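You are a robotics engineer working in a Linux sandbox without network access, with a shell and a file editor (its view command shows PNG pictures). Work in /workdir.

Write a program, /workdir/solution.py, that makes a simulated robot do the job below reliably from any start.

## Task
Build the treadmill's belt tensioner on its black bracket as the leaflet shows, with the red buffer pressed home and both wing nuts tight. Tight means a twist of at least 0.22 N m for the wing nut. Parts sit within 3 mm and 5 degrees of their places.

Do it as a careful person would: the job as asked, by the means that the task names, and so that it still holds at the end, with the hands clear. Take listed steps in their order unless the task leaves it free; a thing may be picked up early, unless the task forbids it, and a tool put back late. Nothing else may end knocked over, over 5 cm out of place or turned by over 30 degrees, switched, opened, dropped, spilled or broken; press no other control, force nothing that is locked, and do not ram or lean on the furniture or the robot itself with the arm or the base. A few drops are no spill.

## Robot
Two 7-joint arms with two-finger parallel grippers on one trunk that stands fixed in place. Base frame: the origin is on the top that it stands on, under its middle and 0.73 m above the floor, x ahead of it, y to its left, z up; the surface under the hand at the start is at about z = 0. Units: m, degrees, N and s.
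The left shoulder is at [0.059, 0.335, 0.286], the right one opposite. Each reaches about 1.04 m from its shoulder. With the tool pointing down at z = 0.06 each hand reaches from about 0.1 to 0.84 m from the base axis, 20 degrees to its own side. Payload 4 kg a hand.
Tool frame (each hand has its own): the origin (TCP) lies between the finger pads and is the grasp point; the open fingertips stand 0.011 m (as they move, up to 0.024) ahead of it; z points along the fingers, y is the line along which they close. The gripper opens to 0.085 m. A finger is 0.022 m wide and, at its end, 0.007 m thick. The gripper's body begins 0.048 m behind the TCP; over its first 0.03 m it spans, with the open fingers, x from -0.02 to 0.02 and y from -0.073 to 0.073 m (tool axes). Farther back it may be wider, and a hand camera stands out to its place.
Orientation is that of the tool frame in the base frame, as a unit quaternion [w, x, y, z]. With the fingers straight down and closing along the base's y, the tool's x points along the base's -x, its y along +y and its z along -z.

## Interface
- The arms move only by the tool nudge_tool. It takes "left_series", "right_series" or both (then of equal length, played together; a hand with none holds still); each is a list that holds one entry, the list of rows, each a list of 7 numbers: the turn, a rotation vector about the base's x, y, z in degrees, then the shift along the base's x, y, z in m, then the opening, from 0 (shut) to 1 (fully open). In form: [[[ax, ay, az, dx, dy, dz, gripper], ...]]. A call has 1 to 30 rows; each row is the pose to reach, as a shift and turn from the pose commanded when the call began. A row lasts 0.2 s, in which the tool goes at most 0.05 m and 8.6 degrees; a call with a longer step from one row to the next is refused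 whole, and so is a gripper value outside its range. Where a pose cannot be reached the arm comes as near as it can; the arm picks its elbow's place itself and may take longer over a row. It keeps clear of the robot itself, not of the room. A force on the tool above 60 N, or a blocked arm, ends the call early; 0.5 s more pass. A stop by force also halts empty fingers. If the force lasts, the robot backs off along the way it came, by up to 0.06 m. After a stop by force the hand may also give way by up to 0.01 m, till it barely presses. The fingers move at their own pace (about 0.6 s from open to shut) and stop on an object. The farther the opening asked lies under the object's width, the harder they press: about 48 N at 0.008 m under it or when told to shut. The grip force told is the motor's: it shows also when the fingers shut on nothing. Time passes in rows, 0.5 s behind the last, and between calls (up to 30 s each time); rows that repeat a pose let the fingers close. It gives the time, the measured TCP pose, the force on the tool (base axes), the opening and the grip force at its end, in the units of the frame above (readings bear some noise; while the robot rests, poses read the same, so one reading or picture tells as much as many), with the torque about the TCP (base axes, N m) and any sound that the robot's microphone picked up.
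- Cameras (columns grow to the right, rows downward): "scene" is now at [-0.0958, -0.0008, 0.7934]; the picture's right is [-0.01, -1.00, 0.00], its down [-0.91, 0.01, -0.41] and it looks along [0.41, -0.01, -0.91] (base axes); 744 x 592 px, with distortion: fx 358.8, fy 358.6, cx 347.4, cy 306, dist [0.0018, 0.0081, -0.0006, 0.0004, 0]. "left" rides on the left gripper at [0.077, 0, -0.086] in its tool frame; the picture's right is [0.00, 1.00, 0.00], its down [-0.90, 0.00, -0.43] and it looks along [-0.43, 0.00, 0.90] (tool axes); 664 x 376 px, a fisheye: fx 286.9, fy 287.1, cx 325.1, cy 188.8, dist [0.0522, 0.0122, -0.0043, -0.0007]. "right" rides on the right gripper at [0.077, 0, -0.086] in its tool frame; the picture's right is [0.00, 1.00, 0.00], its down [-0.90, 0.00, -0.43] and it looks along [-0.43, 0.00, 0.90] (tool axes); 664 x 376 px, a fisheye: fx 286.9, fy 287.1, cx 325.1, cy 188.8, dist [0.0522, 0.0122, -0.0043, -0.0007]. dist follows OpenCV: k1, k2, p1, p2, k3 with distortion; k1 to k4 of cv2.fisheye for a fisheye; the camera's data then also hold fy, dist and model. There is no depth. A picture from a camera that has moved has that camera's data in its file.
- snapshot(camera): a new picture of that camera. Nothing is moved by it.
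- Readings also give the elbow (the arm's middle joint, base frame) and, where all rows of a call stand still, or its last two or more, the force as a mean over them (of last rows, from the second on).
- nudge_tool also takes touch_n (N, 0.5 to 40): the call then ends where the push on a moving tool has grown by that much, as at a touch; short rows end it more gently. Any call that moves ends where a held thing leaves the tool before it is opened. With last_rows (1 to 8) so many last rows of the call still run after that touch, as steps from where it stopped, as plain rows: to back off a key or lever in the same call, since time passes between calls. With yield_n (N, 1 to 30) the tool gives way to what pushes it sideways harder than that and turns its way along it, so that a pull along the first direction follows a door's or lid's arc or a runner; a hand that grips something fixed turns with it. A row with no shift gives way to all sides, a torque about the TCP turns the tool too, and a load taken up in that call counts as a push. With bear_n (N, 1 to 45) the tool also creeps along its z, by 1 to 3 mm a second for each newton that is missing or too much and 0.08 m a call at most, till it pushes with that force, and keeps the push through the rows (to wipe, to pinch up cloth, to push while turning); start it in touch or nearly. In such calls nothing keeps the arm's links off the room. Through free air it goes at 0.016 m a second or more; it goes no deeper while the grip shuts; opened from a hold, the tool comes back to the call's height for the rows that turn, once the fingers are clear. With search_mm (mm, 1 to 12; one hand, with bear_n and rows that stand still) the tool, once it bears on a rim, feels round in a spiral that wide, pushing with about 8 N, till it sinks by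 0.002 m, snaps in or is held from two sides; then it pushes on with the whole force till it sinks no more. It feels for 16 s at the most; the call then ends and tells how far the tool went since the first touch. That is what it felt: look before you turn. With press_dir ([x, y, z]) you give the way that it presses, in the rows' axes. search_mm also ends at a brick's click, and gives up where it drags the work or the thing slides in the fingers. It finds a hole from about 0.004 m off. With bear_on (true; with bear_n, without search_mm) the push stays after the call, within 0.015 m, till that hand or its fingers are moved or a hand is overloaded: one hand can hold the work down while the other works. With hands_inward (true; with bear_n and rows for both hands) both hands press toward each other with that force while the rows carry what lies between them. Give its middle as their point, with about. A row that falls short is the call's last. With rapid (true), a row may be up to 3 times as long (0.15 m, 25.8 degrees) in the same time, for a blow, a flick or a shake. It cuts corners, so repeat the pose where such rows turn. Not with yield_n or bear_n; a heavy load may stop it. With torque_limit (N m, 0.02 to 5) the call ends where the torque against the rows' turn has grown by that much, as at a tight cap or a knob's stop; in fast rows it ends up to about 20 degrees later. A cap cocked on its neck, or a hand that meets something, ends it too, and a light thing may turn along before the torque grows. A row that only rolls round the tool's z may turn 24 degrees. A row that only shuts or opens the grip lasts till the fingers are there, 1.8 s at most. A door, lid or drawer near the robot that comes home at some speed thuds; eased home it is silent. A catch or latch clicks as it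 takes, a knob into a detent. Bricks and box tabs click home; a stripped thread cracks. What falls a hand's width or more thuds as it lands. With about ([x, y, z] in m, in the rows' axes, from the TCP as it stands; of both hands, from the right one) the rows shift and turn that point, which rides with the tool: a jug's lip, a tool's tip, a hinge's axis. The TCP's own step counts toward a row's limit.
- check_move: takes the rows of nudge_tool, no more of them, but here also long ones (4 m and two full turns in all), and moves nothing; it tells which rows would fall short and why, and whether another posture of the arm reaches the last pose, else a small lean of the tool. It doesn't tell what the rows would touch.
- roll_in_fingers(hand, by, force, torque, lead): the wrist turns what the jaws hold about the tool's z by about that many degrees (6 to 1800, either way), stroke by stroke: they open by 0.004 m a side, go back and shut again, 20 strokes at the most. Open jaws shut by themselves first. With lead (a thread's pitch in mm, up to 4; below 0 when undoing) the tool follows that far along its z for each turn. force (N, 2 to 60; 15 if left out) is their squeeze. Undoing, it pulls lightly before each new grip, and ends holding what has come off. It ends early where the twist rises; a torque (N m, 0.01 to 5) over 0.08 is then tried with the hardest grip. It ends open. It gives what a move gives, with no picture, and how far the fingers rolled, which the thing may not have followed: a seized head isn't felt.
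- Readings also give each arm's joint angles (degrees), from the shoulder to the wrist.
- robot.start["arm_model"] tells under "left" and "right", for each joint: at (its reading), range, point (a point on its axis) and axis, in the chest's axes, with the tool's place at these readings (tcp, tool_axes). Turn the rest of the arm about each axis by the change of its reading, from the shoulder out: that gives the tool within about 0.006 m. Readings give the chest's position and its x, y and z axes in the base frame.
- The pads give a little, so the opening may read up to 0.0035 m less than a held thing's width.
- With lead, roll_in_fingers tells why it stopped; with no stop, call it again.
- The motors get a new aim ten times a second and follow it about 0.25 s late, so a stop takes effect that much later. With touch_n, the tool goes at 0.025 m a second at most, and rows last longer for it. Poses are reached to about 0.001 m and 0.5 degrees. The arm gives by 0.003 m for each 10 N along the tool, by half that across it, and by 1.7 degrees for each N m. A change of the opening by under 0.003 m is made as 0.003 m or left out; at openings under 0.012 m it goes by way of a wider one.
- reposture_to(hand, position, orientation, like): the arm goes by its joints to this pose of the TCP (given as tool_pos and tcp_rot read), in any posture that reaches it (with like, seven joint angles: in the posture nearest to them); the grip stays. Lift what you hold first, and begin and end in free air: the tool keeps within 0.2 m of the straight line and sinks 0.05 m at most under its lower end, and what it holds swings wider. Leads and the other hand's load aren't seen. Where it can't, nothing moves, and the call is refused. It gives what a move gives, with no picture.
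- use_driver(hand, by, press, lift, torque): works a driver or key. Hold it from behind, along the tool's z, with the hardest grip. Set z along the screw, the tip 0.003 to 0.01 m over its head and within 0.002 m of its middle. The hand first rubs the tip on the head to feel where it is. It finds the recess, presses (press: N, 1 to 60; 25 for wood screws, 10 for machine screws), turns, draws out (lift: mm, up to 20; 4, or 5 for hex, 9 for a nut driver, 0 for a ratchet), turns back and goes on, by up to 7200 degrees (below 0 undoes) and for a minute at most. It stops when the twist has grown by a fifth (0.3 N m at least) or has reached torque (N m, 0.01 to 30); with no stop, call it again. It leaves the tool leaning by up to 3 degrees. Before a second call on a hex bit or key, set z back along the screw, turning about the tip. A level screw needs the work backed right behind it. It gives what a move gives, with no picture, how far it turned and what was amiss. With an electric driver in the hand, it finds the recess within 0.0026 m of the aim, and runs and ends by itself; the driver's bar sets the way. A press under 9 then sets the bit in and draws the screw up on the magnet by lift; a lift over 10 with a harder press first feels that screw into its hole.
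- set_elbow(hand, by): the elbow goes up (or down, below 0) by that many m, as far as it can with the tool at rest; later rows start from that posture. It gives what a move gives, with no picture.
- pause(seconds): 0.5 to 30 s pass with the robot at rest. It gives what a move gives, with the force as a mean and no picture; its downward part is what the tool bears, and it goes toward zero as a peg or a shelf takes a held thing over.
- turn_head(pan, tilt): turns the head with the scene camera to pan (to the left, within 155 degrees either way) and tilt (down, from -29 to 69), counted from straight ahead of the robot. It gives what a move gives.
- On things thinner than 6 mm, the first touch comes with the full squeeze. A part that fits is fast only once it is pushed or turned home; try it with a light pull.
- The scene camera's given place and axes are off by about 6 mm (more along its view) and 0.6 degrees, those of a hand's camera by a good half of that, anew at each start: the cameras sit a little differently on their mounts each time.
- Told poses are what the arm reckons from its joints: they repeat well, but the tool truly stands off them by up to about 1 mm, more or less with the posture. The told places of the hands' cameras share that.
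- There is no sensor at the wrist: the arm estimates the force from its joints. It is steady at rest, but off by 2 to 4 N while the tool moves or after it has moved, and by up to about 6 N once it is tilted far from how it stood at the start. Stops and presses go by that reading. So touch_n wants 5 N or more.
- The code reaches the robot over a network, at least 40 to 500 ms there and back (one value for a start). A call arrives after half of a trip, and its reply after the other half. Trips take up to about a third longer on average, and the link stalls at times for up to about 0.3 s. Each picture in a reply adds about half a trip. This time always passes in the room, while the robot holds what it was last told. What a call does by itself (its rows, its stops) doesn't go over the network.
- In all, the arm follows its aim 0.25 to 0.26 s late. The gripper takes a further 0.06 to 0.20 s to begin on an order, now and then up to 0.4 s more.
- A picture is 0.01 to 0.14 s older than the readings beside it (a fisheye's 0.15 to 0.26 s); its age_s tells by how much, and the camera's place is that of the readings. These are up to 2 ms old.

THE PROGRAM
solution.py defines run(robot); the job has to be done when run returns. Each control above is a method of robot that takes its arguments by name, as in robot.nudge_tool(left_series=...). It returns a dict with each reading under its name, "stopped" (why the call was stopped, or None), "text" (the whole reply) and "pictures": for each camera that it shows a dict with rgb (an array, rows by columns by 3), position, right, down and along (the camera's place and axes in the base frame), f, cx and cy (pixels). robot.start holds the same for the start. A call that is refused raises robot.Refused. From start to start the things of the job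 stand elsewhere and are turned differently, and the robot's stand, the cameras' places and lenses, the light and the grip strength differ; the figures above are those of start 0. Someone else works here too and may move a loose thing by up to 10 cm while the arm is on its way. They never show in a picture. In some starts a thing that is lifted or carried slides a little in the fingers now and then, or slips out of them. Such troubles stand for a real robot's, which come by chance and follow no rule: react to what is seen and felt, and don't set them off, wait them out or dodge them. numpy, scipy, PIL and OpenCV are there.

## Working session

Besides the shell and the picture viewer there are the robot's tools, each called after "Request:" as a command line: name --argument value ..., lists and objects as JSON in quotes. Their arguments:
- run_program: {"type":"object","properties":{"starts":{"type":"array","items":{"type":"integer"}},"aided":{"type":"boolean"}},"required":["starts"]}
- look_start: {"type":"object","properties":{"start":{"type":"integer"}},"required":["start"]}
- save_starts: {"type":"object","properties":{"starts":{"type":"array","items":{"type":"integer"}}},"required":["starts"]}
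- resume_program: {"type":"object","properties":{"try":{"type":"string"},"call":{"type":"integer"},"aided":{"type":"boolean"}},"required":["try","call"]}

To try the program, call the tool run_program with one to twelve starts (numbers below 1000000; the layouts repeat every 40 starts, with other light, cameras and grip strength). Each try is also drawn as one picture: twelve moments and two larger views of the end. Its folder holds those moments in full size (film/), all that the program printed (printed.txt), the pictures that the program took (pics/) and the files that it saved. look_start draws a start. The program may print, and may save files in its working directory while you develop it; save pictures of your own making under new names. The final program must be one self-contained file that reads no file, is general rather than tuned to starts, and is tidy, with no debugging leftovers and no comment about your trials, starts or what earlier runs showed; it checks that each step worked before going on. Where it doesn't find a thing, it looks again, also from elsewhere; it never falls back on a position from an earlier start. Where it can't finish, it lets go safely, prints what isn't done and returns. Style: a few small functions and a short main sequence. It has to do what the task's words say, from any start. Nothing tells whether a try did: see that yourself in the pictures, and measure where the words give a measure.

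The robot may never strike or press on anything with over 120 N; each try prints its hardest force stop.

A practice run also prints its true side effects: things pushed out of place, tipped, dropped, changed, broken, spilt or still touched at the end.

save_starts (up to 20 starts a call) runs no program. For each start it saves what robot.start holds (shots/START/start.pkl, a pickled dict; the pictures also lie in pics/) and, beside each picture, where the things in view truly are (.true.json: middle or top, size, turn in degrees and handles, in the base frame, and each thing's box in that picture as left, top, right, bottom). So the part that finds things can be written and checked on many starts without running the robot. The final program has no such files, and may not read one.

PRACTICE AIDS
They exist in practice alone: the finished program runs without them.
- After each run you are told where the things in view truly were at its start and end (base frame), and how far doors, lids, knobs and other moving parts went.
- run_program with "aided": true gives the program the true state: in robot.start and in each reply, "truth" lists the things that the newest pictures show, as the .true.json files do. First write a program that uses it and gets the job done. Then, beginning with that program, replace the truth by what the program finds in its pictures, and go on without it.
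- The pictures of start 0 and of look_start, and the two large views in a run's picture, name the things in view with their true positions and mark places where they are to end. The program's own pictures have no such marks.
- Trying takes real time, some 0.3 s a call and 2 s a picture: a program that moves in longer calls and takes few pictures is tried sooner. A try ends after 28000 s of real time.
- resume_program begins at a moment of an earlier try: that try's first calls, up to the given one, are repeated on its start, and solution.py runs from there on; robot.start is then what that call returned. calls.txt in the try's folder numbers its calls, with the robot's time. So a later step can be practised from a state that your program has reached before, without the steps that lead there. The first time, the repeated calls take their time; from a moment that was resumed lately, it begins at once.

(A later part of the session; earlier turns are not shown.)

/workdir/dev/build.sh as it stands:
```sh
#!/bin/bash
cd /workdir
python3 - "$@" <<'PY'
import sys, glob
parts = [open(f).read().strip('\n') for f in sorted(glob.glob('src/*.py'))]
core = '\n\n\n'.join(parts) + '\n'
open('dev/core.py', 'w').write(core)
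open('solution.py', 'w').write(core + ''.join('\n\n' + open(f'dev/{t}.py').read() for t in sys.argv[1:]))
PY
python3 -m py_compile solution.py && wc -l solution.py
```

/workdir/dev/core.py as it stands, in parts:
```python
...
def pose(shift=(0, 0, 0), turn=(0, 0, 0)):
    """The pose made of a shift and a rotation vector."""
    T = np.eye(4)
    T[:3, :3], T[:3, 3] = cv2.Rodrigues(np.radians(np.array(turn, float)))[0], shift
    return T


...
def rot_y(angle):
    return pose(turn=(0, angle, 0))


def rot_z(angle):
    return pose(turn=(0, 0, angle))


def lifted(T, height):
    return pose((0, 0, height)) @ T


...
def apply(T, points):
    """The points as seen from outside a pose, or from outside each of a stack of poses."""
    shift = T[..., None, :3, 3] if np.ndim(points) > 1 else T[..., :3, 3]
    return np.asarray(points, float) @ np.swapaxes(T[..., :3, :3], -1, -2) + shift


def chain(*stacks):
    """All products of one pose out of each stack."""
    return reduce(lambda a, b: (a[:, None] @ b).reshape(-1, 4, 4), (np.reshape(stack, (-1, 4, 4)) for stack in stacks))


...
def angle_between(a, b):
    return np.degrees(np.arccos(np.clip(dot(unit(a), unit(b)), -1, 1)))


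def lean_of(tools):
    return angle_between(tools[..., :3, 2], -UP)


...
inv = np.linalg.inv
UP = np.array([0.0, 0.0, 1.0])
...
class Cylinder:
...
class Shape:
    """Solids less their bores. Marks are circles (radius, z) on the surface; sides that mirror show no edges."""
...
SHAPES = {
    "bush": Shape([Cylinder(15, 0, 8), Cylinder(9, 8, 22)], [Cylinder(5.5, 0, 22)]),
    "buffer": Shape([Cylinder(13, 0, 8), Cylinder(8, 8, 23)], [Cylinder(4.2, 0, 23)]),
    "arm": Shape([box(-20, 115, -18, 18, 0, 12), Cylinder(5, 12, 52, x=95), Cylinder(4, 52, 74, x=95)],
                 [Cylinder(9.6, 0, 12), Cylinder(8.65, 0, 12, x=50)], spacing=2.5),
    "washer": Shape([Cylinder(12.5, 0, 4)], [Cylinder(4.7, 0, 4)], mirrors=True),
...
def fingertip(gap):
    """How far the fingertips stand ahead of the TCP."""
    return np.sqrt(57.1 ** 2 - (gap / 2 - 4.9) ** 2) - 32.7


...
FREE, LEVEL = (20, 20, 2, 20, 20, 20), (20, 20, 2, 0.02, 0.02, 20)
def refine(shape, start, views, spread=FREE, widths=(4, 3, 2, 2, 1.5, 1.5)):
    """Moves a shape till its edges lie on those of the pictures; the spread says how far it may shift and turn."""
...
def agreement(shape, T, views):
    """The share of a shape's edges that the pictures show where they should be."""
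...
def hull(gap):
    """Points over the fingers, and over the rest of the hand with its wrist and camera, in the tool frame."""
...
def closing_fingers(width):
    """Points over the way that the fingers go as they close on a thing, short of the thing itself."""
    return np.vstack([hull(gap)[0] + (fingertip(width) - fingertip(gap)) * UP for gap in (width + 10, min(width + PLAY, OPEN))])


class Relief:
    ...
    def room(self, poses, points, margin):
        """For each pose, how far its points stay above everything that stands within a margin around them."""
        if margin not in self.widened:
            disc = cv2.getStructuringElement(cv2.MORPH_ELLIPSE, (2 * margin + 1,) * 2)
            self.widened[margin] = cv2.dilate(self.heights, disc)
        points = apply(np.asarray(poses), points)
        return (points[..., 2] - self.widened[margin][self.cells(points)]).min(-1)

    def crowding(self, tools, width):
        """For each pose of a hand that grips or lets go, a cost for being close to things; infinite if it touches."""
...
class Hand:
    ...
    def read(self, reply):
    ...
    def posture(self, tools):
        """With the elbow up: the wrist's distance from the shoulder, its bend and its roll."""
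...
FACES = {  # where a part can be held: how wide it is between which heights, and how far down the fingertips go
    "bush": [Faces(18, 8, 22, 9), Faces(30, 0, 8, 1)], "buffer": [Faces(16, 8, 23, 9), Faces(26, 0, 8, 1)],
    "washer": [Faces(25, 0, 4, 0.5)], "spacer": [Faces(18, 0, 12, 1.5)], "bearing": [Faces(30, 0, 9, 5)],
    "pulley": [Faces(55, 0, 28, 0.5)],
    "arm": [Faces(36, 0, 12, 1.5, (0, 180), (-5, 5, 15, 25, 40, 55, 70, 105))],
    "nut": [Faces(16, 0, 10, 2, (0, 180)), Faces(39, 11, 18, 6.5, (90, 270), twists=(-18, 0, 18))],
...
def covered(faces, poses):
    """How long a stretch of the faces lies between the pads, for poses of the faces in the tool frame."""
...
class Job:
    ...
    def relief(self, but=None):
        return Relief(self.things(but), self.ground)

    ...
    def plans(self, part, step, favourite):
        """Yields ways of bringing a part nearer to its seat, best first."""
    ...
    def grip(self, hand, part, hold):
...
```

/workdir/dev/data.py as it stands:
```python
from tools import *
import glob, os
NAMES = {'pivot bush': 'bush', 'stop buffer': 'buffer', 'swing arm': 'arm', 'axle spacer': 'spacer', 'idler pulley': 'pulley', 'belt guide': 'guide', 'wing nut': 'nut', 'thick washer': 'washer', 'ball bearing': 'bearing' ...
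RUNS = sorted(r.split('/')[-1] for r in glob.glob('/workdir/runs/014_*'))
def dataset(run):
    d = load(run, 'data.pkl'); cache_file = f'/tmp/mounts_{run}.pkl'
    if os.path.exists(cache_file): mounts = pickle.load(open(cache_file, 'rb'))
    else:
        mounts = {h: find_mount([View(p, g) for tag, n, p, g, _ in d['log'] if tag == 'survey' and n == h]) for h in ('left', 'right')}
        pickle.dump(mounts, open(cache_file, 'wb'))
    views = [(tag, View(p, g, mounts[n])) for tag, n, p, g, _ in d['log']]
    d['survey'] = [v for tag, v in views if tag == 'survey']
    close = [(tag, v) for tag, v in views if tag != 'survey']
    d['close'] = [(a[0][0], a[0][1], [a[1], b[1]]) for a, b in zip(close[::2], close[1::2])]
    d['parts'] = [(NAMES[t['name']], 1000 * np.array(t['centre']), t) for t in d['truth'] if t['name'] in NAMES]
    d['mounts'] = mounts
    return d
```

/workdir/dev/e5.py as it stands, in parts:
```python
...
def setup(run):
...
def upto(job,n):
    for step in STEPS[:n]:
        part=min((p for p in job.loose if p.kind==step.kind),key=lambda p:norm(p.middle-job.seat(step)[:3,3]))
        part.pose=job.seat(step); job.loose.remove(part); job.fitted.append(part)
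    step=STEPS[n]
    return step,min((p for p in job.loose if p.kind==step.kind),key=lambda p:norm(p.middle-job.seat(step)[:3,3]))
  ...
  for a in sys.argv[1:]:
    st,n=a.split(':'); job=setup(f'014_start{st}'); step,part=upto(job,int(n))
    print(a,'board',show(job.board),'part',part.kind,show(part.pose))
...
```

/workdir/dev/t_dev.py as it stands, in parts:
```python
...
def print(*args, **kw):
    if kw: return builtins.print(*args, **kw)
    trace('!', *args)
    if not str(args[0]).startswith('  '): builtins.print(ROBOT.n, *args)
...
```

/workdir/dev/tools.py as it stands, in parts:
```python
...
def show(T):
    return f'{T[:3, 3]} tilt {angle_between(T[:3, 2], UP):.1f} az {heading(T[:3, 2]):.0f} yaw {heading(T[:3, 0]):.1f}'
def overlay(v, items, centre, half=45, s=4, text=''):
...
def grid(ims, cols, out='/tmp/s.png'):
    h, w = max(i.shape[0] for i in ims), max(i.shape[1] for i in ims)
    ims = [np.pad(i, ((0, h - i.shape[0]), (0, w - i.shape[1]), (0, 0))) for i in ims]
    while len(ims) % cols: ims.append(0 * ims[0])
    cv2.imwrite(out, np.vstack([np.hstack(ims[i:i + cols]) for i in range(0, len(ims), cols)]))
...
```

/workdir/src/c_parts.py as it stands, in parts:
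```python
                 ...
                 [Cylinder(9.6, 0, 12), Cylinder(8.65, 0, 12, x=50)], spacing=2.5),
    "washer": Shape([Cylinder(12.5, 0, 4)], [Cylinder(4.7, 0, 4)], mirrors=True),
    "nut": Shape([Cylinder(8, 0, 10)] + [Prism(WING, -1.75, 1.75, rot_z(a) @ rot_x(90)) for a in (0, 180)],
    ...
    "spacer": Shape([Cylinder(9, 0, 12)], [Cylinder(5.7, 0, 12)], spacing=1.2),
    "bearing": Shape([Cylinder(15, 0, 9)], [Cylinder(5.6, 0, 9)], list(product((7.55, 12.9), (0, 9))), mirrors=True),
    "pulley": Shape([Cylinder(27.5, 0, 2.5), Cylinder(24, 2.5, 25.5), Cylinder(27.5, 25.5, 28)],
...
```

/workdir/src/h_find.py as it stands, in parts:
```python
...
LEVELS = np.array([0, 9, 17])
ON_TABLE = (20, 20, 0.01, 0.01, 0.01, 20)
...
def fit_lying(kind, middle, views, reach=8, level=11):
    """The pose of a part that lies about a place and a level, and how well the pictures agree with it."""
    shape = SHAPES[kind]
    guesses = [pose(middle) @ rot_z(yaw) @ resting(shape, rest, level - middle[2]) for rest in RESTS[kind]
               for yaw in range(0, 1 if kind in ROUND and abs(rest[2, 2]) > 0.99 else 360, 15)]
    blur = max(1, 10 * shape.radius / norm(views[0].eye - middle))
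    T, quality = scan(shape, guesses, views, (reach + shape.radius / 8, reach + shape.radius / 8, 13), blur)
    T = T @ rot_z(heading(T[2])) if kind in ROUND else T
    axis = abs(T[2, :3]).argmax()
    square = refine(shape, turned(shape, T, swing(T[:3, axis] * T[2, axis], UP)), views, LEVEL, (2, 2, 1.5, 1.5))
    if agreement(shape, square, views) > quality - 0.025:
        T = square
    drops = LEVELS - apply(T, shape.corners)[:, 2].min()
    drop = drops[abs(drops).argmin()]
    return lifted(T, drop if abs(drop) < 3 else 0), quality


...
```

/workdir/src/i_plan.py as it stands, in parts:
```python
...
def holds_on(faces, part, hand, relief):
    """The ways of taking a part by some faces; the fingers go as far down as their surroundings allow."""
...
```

View /tmp/s.png

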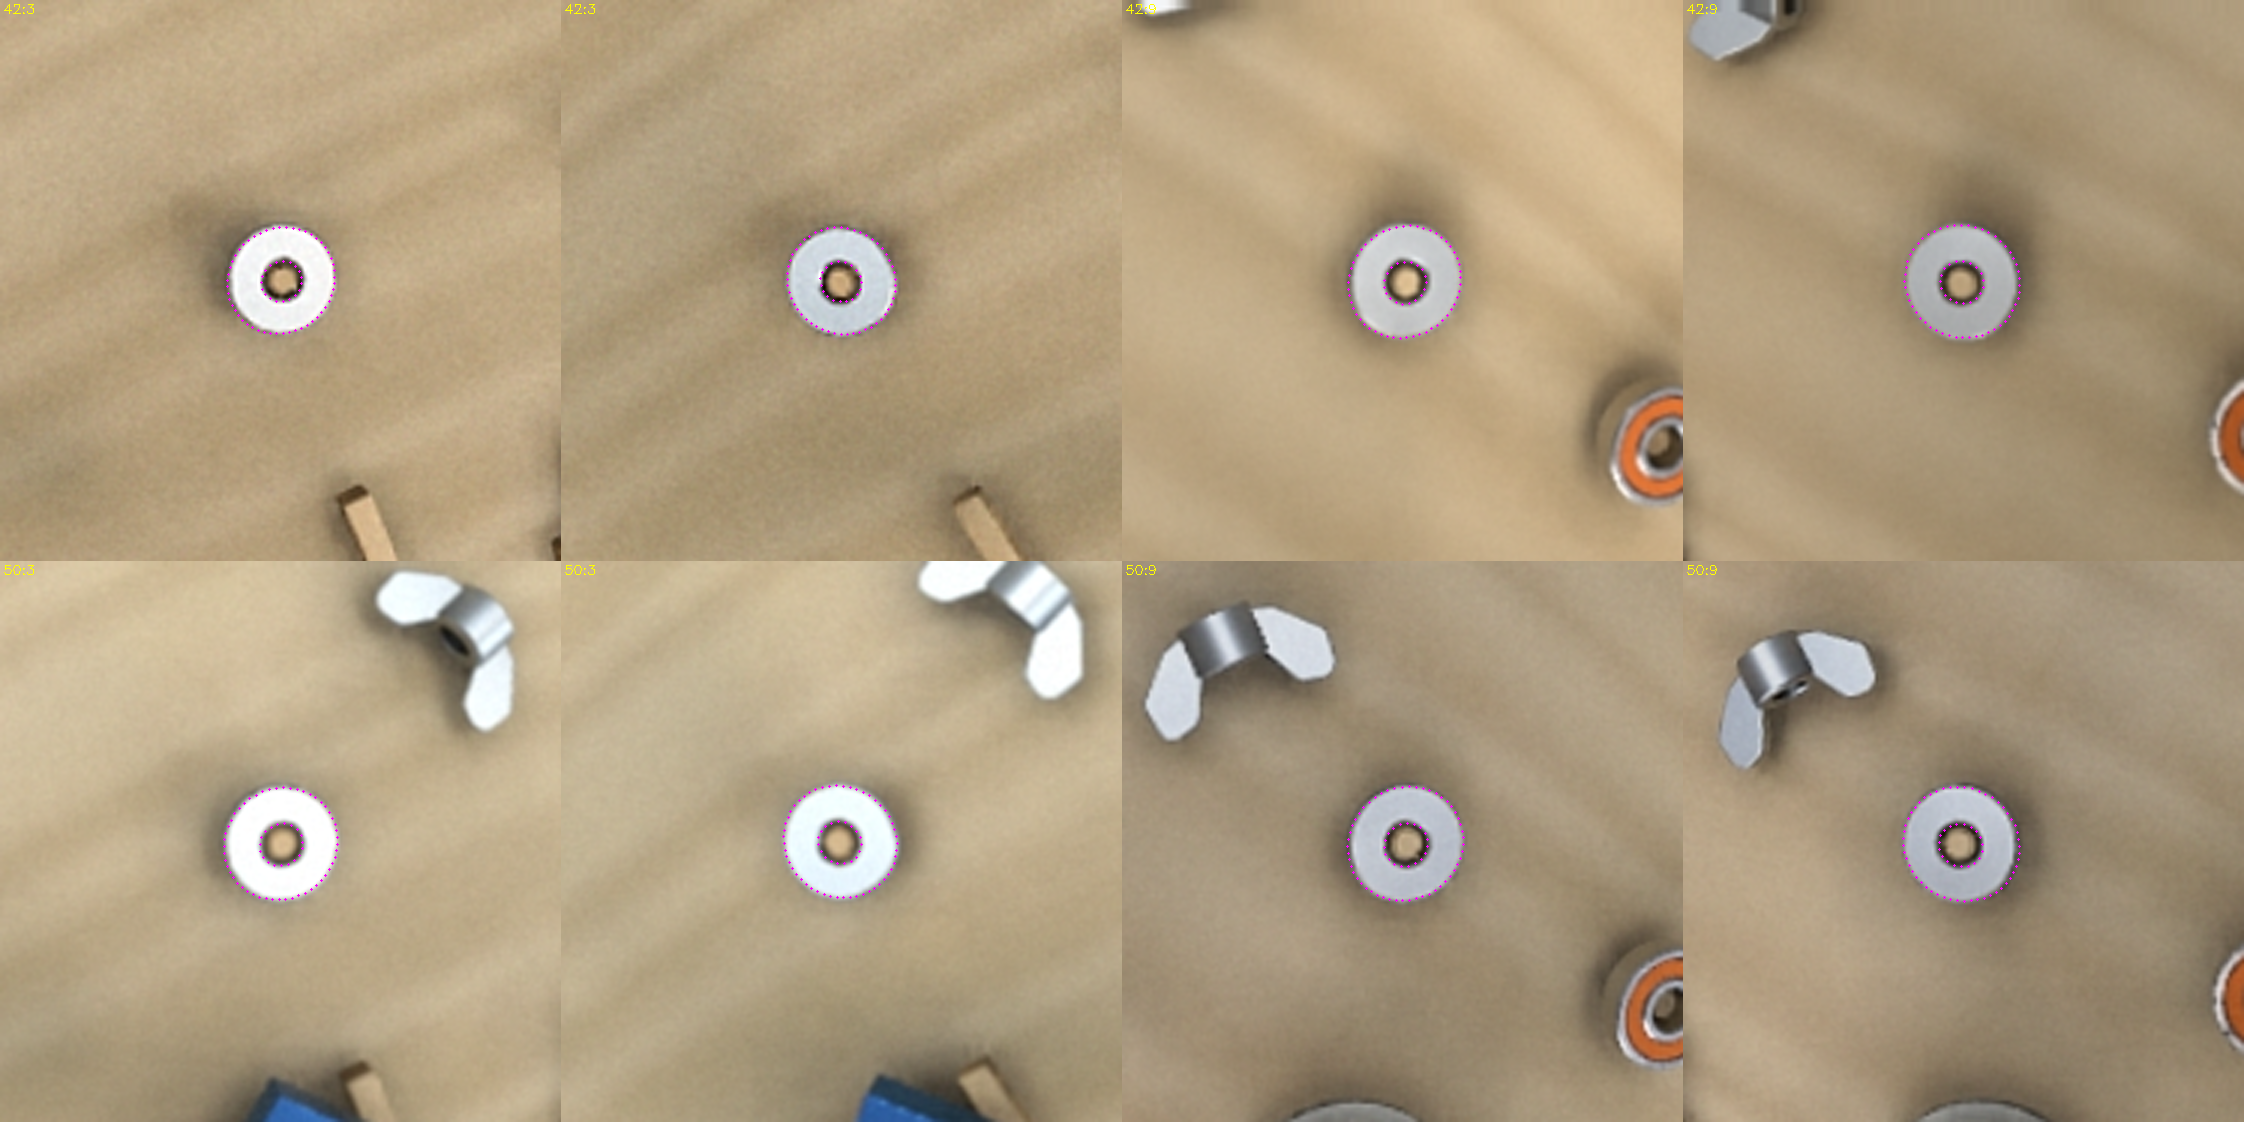

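```bash
cd /workdir && cat > dev/e9.py <<'E'
from e5 import *
ims=[]
full=Shape([Cylinder(12.5,0,4)],[Cylinder(4.7,0,4)]); top=SHAPES['washer']
for run in RUNS[::2]:
    d=dataset(run)
    for k,c,vs in d['close']:
        if k=='washer':
            T=pose(c-(0,0,2)); s=run[9:]
            for sh in (full,top):
                for sp in (FREE,LEVEL):
                    F=refine(sh,T,vs,sp); s+=f' | {F[:3,3]-T[:3,3]} t{angle_between(F[:3,2],UP):.0f} q{agreement(sh,F,vs):.2f}'
            print(s)
            ims+=[overlay(vs[0],[],c,half=27,s=6),overlay(vs[0],[(full,refine(full,T,vs,LEVEL))],c,half=27,s=6)]
grid(ims,6)
E
export OMP_NUM_THREADS=1; dev/py e9.py
```

```text
42 | [ 0.27 -0.61  0.45] t10 q0.71 | [-0.1   0.06 -1.54] t0 q0.70 | [ 0.34  0.71 -0.93] t10 q0.78 | [-0.1   0.11 -1.37] t0 q0.73
42 | [ 0.1   0.03 -1.53] t9 q0.70 | [-0.36  0.18 -1.83] t0 q0.66 | [ 0.2  -0.08 -1.4 ] t9 q0.78 | [-0.32  0.07 -1.75] t0 q0.73
50 | [-0.17  0.22 -1.38] t8 q0.76 | [-0.54 -0.03 -1.54] t0 q0.70 | [ 0.01  0.38 -0.82] t10 q0.78 | [-0.47  0.11 -1.52] t0 q0.70
50 | [ 0.4  -0.5  -1.47] t9 q0.69 | [-0.23 -0.21 -1.6 ] t0 q0.62 | [ 0.47 -0.66 -1.11] t10 q0.83 | [-0.13 -0.34 -1.63] t0 q0.76
54 | [-1.25 -0.06  0.26] t11 q0.67 | [-1.45  0.63 -1.73] t0 q0.62 | [-0.8   1.42 -1.04] t11 q0.76 | [-1.48  1.03 -2.32] t0 q0.69
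54 | [ 0.88  1.04 -0.87] t8 q0.68 | [ 0.72  0.84 -0.87] t0 q0.64 | [ 1.47 -0.04 -0.72] t12 q0.83 | [ 0.87  0.48 -1.49] t0 q0.74
63 | [ 0.92 -0.38  0.31] t5 q0.71 | [-0.34 -0.91 -0.91] t0 q0.65 | [ 0.81 -0.5   0.05] t5 q0.77 | [-0.09 -0.64 -0.72] t0 q0.71
63 | [-0.07 -0.31 -1.26] t4 q0.72 | [-0.7  -0.55 -1.89] t0 q0.70 | [ 0.11 -0.1  -1.  ] t4 q0.82 | [-0.55 -0.4  -1.67] t0 q0.77
70 | [ 0.08  0.43 -1.34] t9 q0.74 | [-0.3   0.05 -1.76] t0 q0.69 | [ 0.27  0.57 -0.76] t10 q0.77 | [-0.23  0.05 -1.67] t0 q0.69
70 | [-0.26 -0.42 -1.71] t10 q0.69 | [-0.93 -0.1  -2.04] t0 q0.61 | [-0.22 -0.51 -1.49] t10 q0.81 | [-0.86 -0.18 -2.  ] t0 q0.74
77 | [-0.45 -0.7   0.25] t9 q0.63 | [-0.35  0.07 -1.45] t0 q0.65 | [ 0.35 -0.01 -1.03] t9 q0.79 | [-0.2   0.06 -1.39] t0 q0.73
77 | [-0.48 -0.46 -2.06] t9 q0.71 | [-0.86 -0.03 -2.41] t0 q0.64 | [-0.55 -0.54 -1.85] t10 q0.81 | [-0.97 -0.03 -2.2 ] t0 q0.74
```

View /tmp/s.png

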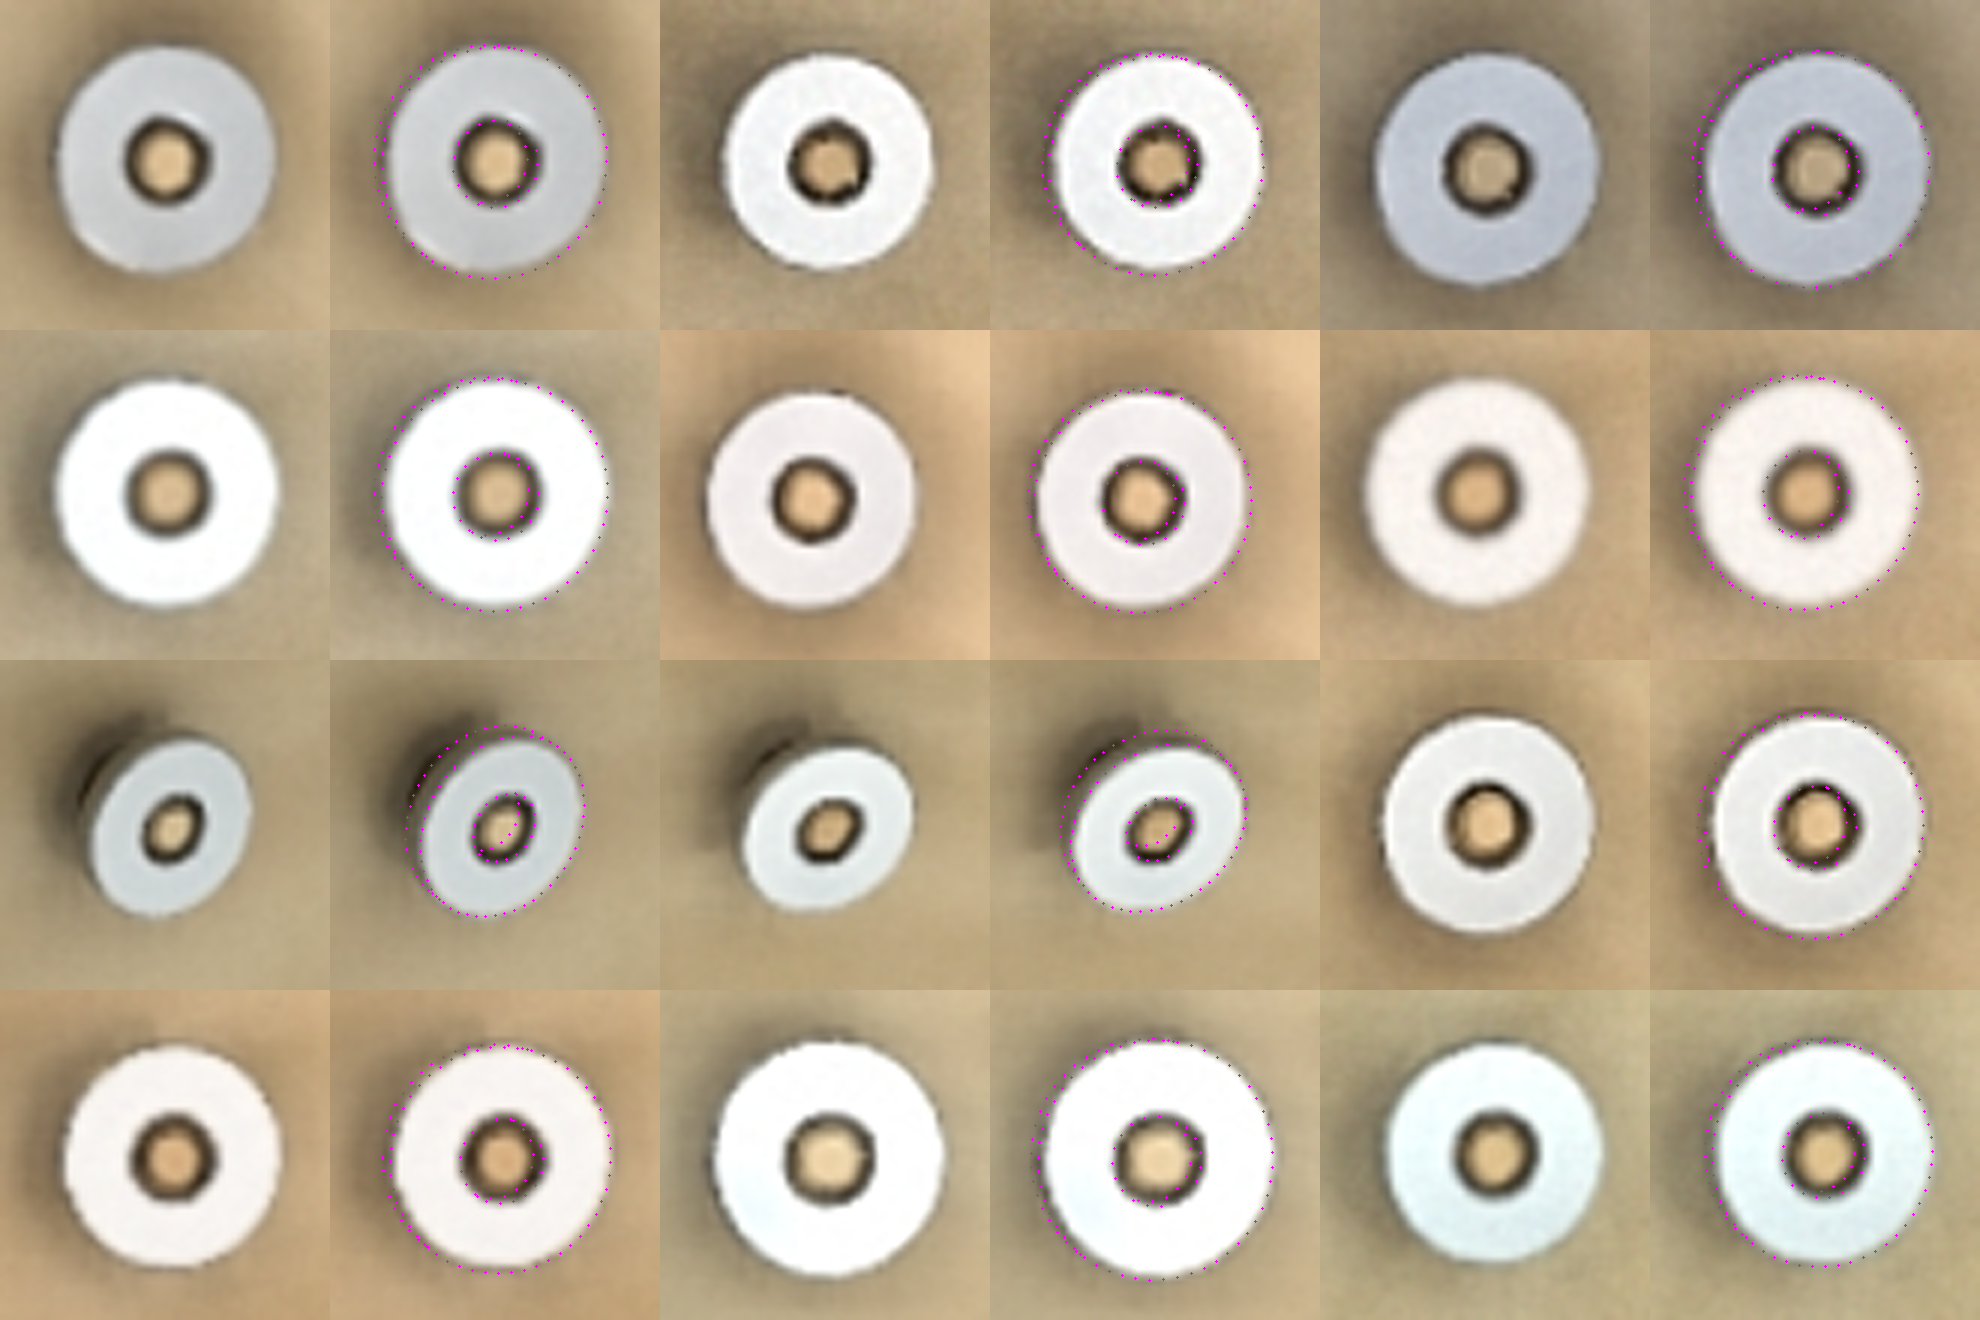

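```bash
cd /workdir && cat > dev/e9.py <<'E'
from e5 import *
D=[(k,c,vs) for run in RUNS for k,c,vs in dataset(run)['close']]
def test(name,sh,kind):
    R=[]
    for k,c,vs in D:
        if k==kind:
            T=pose(c-sh.middle); F=refine(sh,T,vs,FREE); L=refine(sh,T,vs,LEVEL)
            if agreement(sh,L,vs)>0.55: R.append([*(L-T)[:3,3],angle_between(F[:3,2],UP),agreement(sh,F,vs),agreement(sh,L,vs)])
    print(name,len(R),np.median(R,0),np.std(R,0)[:3],flush=True)
for r in (12.2,12,11.8,11.6):
    for b in (4.7,5): test(f'washer {r} {b}',Shape([Cylinder(r,0,4)],[Cylinder(b,0,4)],mirrors=True),'washer')
for r in (15,14.7,14.4):
    for b in (5.6,5.9): test(f'bearing {r} {b}',Shape([Cylinder(r, 0, 9)], [Cylinder(b, 0, 9)], list(product((7.55, 12.9), (0, 9))), mirrors=True),'bearing')
for k in ('bush','buffer','spacer','pulley'): test(k,SHAPES[k],k)
E
export OMP_NUM_THREADS=1; dev/py e9.py
```

```text
washer 12.2 4.7 24 [ 0.01  0.08 -0.9   3.96  0.89  0.88] [0.56 0.45 0.34]
washer 12.2 5 24 [ 0.01  0.09 -0.93  4.99  0.9   0.88] [0.56 0.46 0.34]
washer 12 4.7 24 [ 0.08  0.08 -0.56  0.67  0.92  0.92] [0.57 0.46 0.33]
washer 12 5 24 [ 0.08  0.09 -0.61  1.24  0.92  0.92] [0.57 0.46 0.33]
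washer 11.8 4.7 24 [ 0.12  0.11 -0.29  2.51  0.9   0.89] [0.57 0.47 0.32]
washer 11.8 5 24 [ 0.13  0.11 -0.3   1.98  0.88  0.88] [0.58 0.47 0.32]
washer 11.6 4.7 24 [0.18 0.12 0.12 1.5  0.82 0.8 ] [0.57 0.47 0.33]
washer 11.6 5 24 [0.22 0.12 0.07 2.59 0.81 0.8 ] [0.58 0.48 0.35]
bearing 15 5.6 24 [-0.03  0.03 -1.34  4.22  0.86  0.84] [0.49 0.45 0.54]
bearing 15 5.9 24 [-0.05  0.03 -1.4   4.77  0.84  0.83] [0.5  0.45 0.58]
bearing 14.7 5.6 24 [ 0.06  0.06 -1.15  1.55  0.92  0.92] [0.48 0.44 0.48]
bearing 14.7 5.9 24 [ 0.04  0.06 -1.17  1.88  0.91  0.9 ] [0.49 0.44 0.5 ]
bearing 14.4 5.6 24 [ 0.13  0.08 -0.95  0.83  0.92  0.92] [0.48 0.44 0.51]
bearing 14.4 5.9 24 [ 0.11  0.09 -0.94  0.55  0.9   0.9 ] [0.48 0.44 0.51]
bush 8 [-0.17  0.05 -0.15  0.62  0.74  0.74] [0.52 0.44 0.75]
buffer 10 [-0.32  0.04 -1.31  0.65  0.8   0.8 ] [0.61 0.46 0.49]
spacer 9 [ 0.3   0.52 -0.57  1.27  0.76  0.74] [0.67 0.59 0.81]
pulley 10 [-0.02 -0.02 -0.24  0.8   0.72  0.72] [0.61 0.67 0.49]
```

```bash
cd /workdir && python3 - <<'E'
p='src/c_parts.py'; s=open(p).read()
s=s.replace('Shape([Cylinder(12.5, 0, 4)], [Cylinder(4.7, 0, 4)], mirrors=True)','Shape([Cylinder(12, 0, 4)], [Cylinder(4.8, 0, 4)], mirrors=True)')
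s=s.replace('Shape([Cylinder(15, 0, 9)], [Cylinder(5.6, 0, 9)], list(product((7.55, 12.9), (0, 9)))','Shape([Cylinder(14.5, 0, 9)], [Cylinder(5.6, 0, 9)], list(product((7.5, 12.7), (0, 9)))')
open(p,'w').write(s)
p='src/h_find.py'; s=open(p).read()
s=s.replace("""    if agreement(shape, square, views) > quality - 0.025:
        T = square
    drops = LEVELS - apply(T, shape.corners)[:, 2].min()
    drop = drops[abs(drops).argmin()]
    return lifted(T, drop if abs(drop) < 3 else 0), quality
""","""    if agreement(shape, square, views) > quality - 0.04:
        T = square
    drop = min(LEVELS - apply(T, shape.corners)[:, 2].min(), key=abs)
    if abs(drop) < 3:
        T = refine(shape, lifted(T, drop), views, ON_TABLE, (3, 2, 2))
    return T, quality
""")
open(p,'w').write(s)
E
dev/build.sh t_log t_dev; rm /tmp/loose_*
cat > dev/e7.py <<'E'
from e5 import *
st,n=sys.argv[1].split(':'); job=setup(f'014_start{st}'); step,part=upto(job,int(n)); relief=job.relief()
print(show(part.pose))
faces=FACES[part.kind][int(sys.argv[2])]
for hand in job.hands:
    middle = (faces.low + faces.high) / 2
    frames = chain(part.pose, [pose((x, 0, 0)) for x in faces.places], [rot_z(a) for a in faces.headings])
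    ways = chain([pose((0, 0, middle), (0, 0, a)) for a in faces.twists], [rot_y(a) for a in range(0, 360, 10)],
                 [pose((x, 0, middle - faces.tips - fingertip(faces.width))) for x in (0, -3.5, 3.5, -7, 7)])
    tools, frames = chain(frames, ways), np.repeat(frames, len(ways), 0)
    keep = (lean_of(tools) < 62)&(lean_of(inv(part.pose)@tools)<int(sys.argv[3]))
    tools, frames = tools[keep], frames[keep]
    up=np.maximum(0.4 - relief.room(tools, closing_fingers(faces.width), 2), 0)
    upward = UP - tools[:, :3, 1] * tools[:, 2:3, 1]
    tools[:, :3, 3] += upward / upward[:, 2:] *up[:,None]
    s=covered(faces,inv(tools)@frames); L,b,r=hand.posture(tools)
    print(hand.name)
    for k in np.argsort(-s)[:10]: print(f'lean {lean_of(tools[k]):.0f} ytilt {tools[k,2,1]:.2f} up {up[k]:.1f} s {s[k]:.1f} L {L[k]:.0f} b {b[k]:.0f} r {r[k]:.0f}',relief.crowding(tools[k:k+1],faces.width),relief.room(tools[k:k+1],closing_fingers(faces.width),2),relief.room(tools[k:k+1],hull(faces.width)[1],7),tools[k,:3,3])
E
export OMP_NUM_THREADS=1; dev/py e7.py 60:2 0 15 & dev/py e7.py 47:10 1 95 > /tmp/a1.txt; wait; cat /tmp/a1.txt
```

```text
1337 solution.py
[310.92 213.92  16.44] tilt 24.2 az -76 yaw -166.2
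right
lean 26 ytilt -0.41 up 15.1 s 0.0 L 542 b 44 r 45 [0.] [6.5] [45.69] [322.85 199.68  53.55]
lean 26 ytilt -0.41 up 14.2 s 0.0 L 539 b 44 r 45 [0.] [6.9] [44.13] [319.46 199.03  53.15]
lean 26 ytilt -0.41 up 15.8 s 0.0 L 544 b 44 r 45 [0.] [7.18] [45.69] [326.21 200.45  53.66]
lean 26 ytilt -0.41 up 13.5 s 0.0 L 536 b 43 r 45 [0.] [6.75] [41.72] [316.1  198.25  53.04]
lean 26 ytilt -0.41 up 15.3 s 0.0 L 547 b 45 r 45 [0.] [7.28] [40.71] [329.44 201.73  52.63]
lean 24 ytilt -0.41 up 13.1 s 0.0 L 497 b 28 r 47 [0.] [6.15] [43.67] [319.56 199.68  51.81]
lean 24 ytilt -0.41 up 13.1 s 0.0 L 495 b 28 r 47 [0.] [6.57] [43.5] [316.16 198.86  51.77]
lean 24 ytilt -0.41 up 13.1 s 0.0 L 500 b 28 r 47 [0.] [6.55] [43.65] [322.96 200.52  51.79]
lean 24 ytilt -0.41 up 13.0 s 0.0 L 492 b 27 r 48 [0.] [6.97] [43.56] [312.76 198.05  51.71]
lean 24 ytilt -0.41 up 13.2 s 0.0 L 502 b 29 r 47 [0.] [7.16] [43.57] [326.36 201.34  51.83]
left
lean 26 ytilt -0.41 up 15.1 s 0.0 L 423 b 54 r -49 [0.] [6.5] [45.69] [322.85 199.68  53.55]
lean 26 ytilt -0.41 up 14.2 s 0.0 L 420 b 53 r -50 [0.] [6.9] [44.13] [319.46 199.03  53.15]
lean 26 ytilt -0.41 up 15.8 s 0.0 L 425 b 54 r -49 [0.] [7.18] [45.69] [326.21 200.45  53.66]
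lean 26 ytilt -0.41 up 13.5 s 0.0 L 418 b 53 r -50 [0.] [6.75] [41.72] [316.1  198.25  53.04]
lean 26 ytilt -0.41 up 15.3 s 0.0 L 427 b 54 r -48 [0.] [7.28] [40.71] [329.44 201.73  52.63]
lean 24 ytilt -0.41 up 13.1 s 0.0 L 389 b 46 r -53 [0.] [6.15] [43.67] [319.56 199.68  51.81]
lean 24 ytilt -0.41 up 13.1 s 0.0 L 388 b 46 r -53 [0.] [6.57] [43.5] [316.16 198.86  51.77]
lean 24 ytilt -0.41 up 13.1 s 0.0 L 391 b 47 r -52 [0.] [6.55] [43.65] [322.96 200.52  51.79]
lean 24 ytilt -0.41 up 13.0 s 0.0 L 386 b 46 r -54 [0.] [6.97] [43.56] [312.76 198.05  51.71]
lean 24 ytilt -0.41 up 13.2 s 0.0 L 393 b 47 r -52 [0.] [7.16] [43.57] [326.36 201.34  51.83]
[453.18  51.36  16.96] tilt 89.9 az -110 yaw -20.3
right
lean 2 ytilt 0.03 up 1.5 s 4.7 L 547 b 47 r 154 [8.] [0.4] [24.79] [448.6   37.63  32.96]
lean 2 ytilt 0.03 up 1.5 s 4.7 L 550 b 47 r 154 [8.] [0.4] [22.01] [449.82  40.91  32.96]
lean 2 ytilt 0.03 up 1.5 s 4.7 L 553 b 48 r 154 [8.] [0.4] [16.46] [451.03  44.19  32.96]
lean 2 ytilt 0.03 up 1.5 s 4.7 L 544 b 46 r 154 [8.] [0.4] [27.56] [447.38  34.35  32.96]
lean 2 ytilt 0.03 up 1.5 s 4.7 L 541 b 46 r 154 [8.] [0.4] [30.34] [446.17  31.07  32.96]
lean 2 ytilt -0.03 up 1.5 s 4.7 L 550 b 47 r -26 [inf] [0.4] [-10.93] [449.82  40.91  32.96]
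lean 2 ytilt -0.03 up 1.5 s 4.7 L 544 b 46 r -26 [inf] [0.4] [-5.38] [447.38  34.35  32.96]
lean 2 ytilt -0.03 up 1.5 s 4.7 L 547 b 47 r -26 [inf] [0.4] [-8.16] [448.6   37.63  32.96]
lean 2 ytilt -0.03 up 1.5 s 4.7 L 553 b 48 r -26 [inf] [0.4] [-16.48] [451.03  44.19  32.96]
lean 2 ytilt -0.03 up 1.5 s 4.7 L 541 b 46 r -26 [inf] [0.4] [-2.61] [446.17  31.07  32.96]
left
lean 2 ytilt 0.03 up 1.5 s 4.7 L 500 b 41 r 73 [8.] [0.4] [24.79] [448.6   37.63  32.96]
lean 2 ytilt 0.03 up 1.5 s 4.7 L 499 b 41 r 73 [8.] [0.4] [22.01] [449.82  40.91  32.96]
lean 2 ytilt 0.03 up 1.5 s 4.7 L 498 b 41 r 74 [8.] [0.4] [16.46] [451.03  44.19  32.96]
lean 2 ytilt 0.03 up 1.5 s 4.7 L 501 b 41 r 73 [8.] [0.4] [27.56] [447.38  34.35  32.96]
lean 2 ytilt 0.03 up 1.5 s 4.7 L 502 b 41 r 72 [8.] [0.4] [30.34] [446.17  31.07  32.96]
lean 2 ytilt -0.03 up 1.5 s 4.7 L 499 b 41 r -107 [inf] [0.4] [-10.93] [449.82  40.91  32.96]
lean 2 ytilt -0.03 up 1.5 s 4.7 L 501 b 41 r -107 [inf] [0.4] [-5.38] [447.38  34.35  32.96]
lean 2 ytilt -0.03 up 1.5 s 4.7 L 500 b 41 r -107 [inf] [0.4] [-8.16] [448.6   37.63  32.96]
lean 2 ytilt -0.03 up 1.5 s 4.7 L 498 b 41 r -106 [inf] [0.4] [-16.48] [451.03  44.19  32.96]
lean 2 ytilt -0.03 up 1.5 s 4.7 L 502 b 41 r -108 [inf] [0.4] [-2.61] [446.17  31.07  32.96]
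```

```bash
cd /workdir && python3 - <<'E'
p='src/i_plan.py'; s=open(p).read()
s=s.replace("""    upward = UP - tools[:, :3, 1] * tools[:, 2:3, 1]
    tools[:, :3, 3] += upward / upward[:, 2:] * np.maximum(0.4 - relief.room(tools, closing_fingers(faces.width), 2), 0)[:, None]
""","""    upward = UP - tools[:, :3, 1] * tools[:, 2:3, 1]
    for most in (2, 2, 2, 2, 4, 8):
        lack = np.clip(0.4 - relief.room(tools, closing_fingers(faces.width), 2), 0, most)
        tools[:, :3, 3] += lack[:, None] * upward / upward[:, 2:]
""")
open(p,'w').write(s)
E
dev/build.sh t_log t_dev
cat > dev/e10.py <<'E'
from e5 import *
job=setup('014_start47'); step,part=upto(job,10)
for _ in range(2):
    cost,hand,hold,goal=next(job.plans(part,step,job.hands[1])); print(cost,hand.name,show(goal)); part.pose=goal
    relief=job.relief()
    holds={h:[x for f in FACES[part.kind] for x in holds_on(f,part,h,relief)] for h in job.hands}
    for h in holds: 
        print(h.name,len(holds[h]),[(round(x.cost),x.width,round(lean_of(part.pose@inv(x.grip))),round(lean_of(inv(x.grip))),np.round(x.grip[0,2],1)) for x in sorted(holds[h],key=lambda x:lean_of(inv(x.grip)))[:28:3]])
E
export OMP_NUM_THREADS=1; dev/py e5.py 60:2 & dev/py e10.py > /tmp/a1.txt; wait; cat /tmp/a1.txt
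```

```text
1339 solution.py
60:2 board [200.   5.  17.] tilt 0.0 az 0 yaw -90.0 part arm [310.92 213.92  16.44] tilt 24.2 az -76 yaw -166.2
right 269 [(37, 36, 24, 0), (38, 36, 24, 0), (39, 36, 24, 0), (40, 36, 24, 0), (41, 36, 24, 0), (47, 36, 24, 0), (49, 36, 24, 0), (48, 36, 24, 0)]
left 269 [(38, 36, 24, 0), (39, 36, 24, 0), (39, 36, 24, 0), (40, 36, 24, 0), (41, 36, 24, 0), (47, 36, 24, 0), (49, 36, 24, 0), (48, 36, 24, 0)]
4 50 [(36, 'r', 24, 0), (37, 'r', 24, 0), (38, 'r', 24, 0), (38, 'r', 24, 0)]
322 50 [(52, 'l', 24, 0), (52, 'l', 24, 0), (52, 'r', 24, 0), (52, 'r', 24, 0)]
269 0 []
94.69667456740467 left [375.   -36.34  16.96] tilt 89.9 az -60 yaw 30.0
right 18 [(33, 39, 10, 80, np.float64(1.0)), (30, 39, 10, 80, np.float64(-1.0)), (20, 39, 2, 90, np.float64(1.0)), (16, 39, 2, 90, np.float64(-1.0)), (19, 39, 2, 90, np.float64(-1.0)), (34, 39, 10, 100, np.float64(1.0))]
left 9 [(27, 39, 10, 80, np.float64(1.0)), (13, 39, 2, 90, np.float64(1.0)), (15, 39, 2, 90, np.float64(1.0))]
85.24988794736224 left [375.   -36.34  16.96] tilt 89.9 az -60 yaw 30.0
right 18 [(33, 39, 10, 80, np.float64(1.0)), (30, 39, 10, 80, np.float64(-1.0)), (20, 39, 2, 90, np.float64(1.0)), (16, 39, 2, 90, np.float64(-1.0)), (19, 39, 2, 90, np.float64(-1.0)), (34, 39, 10, 100, np.float64(1.0))]
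left 9 [(27, 39, 10, 80, np.float64(1.0)), (13, 39, 2, 90, np.float64(1.0)), (15, 39, 2, 90, np.float64(1.0))]
```

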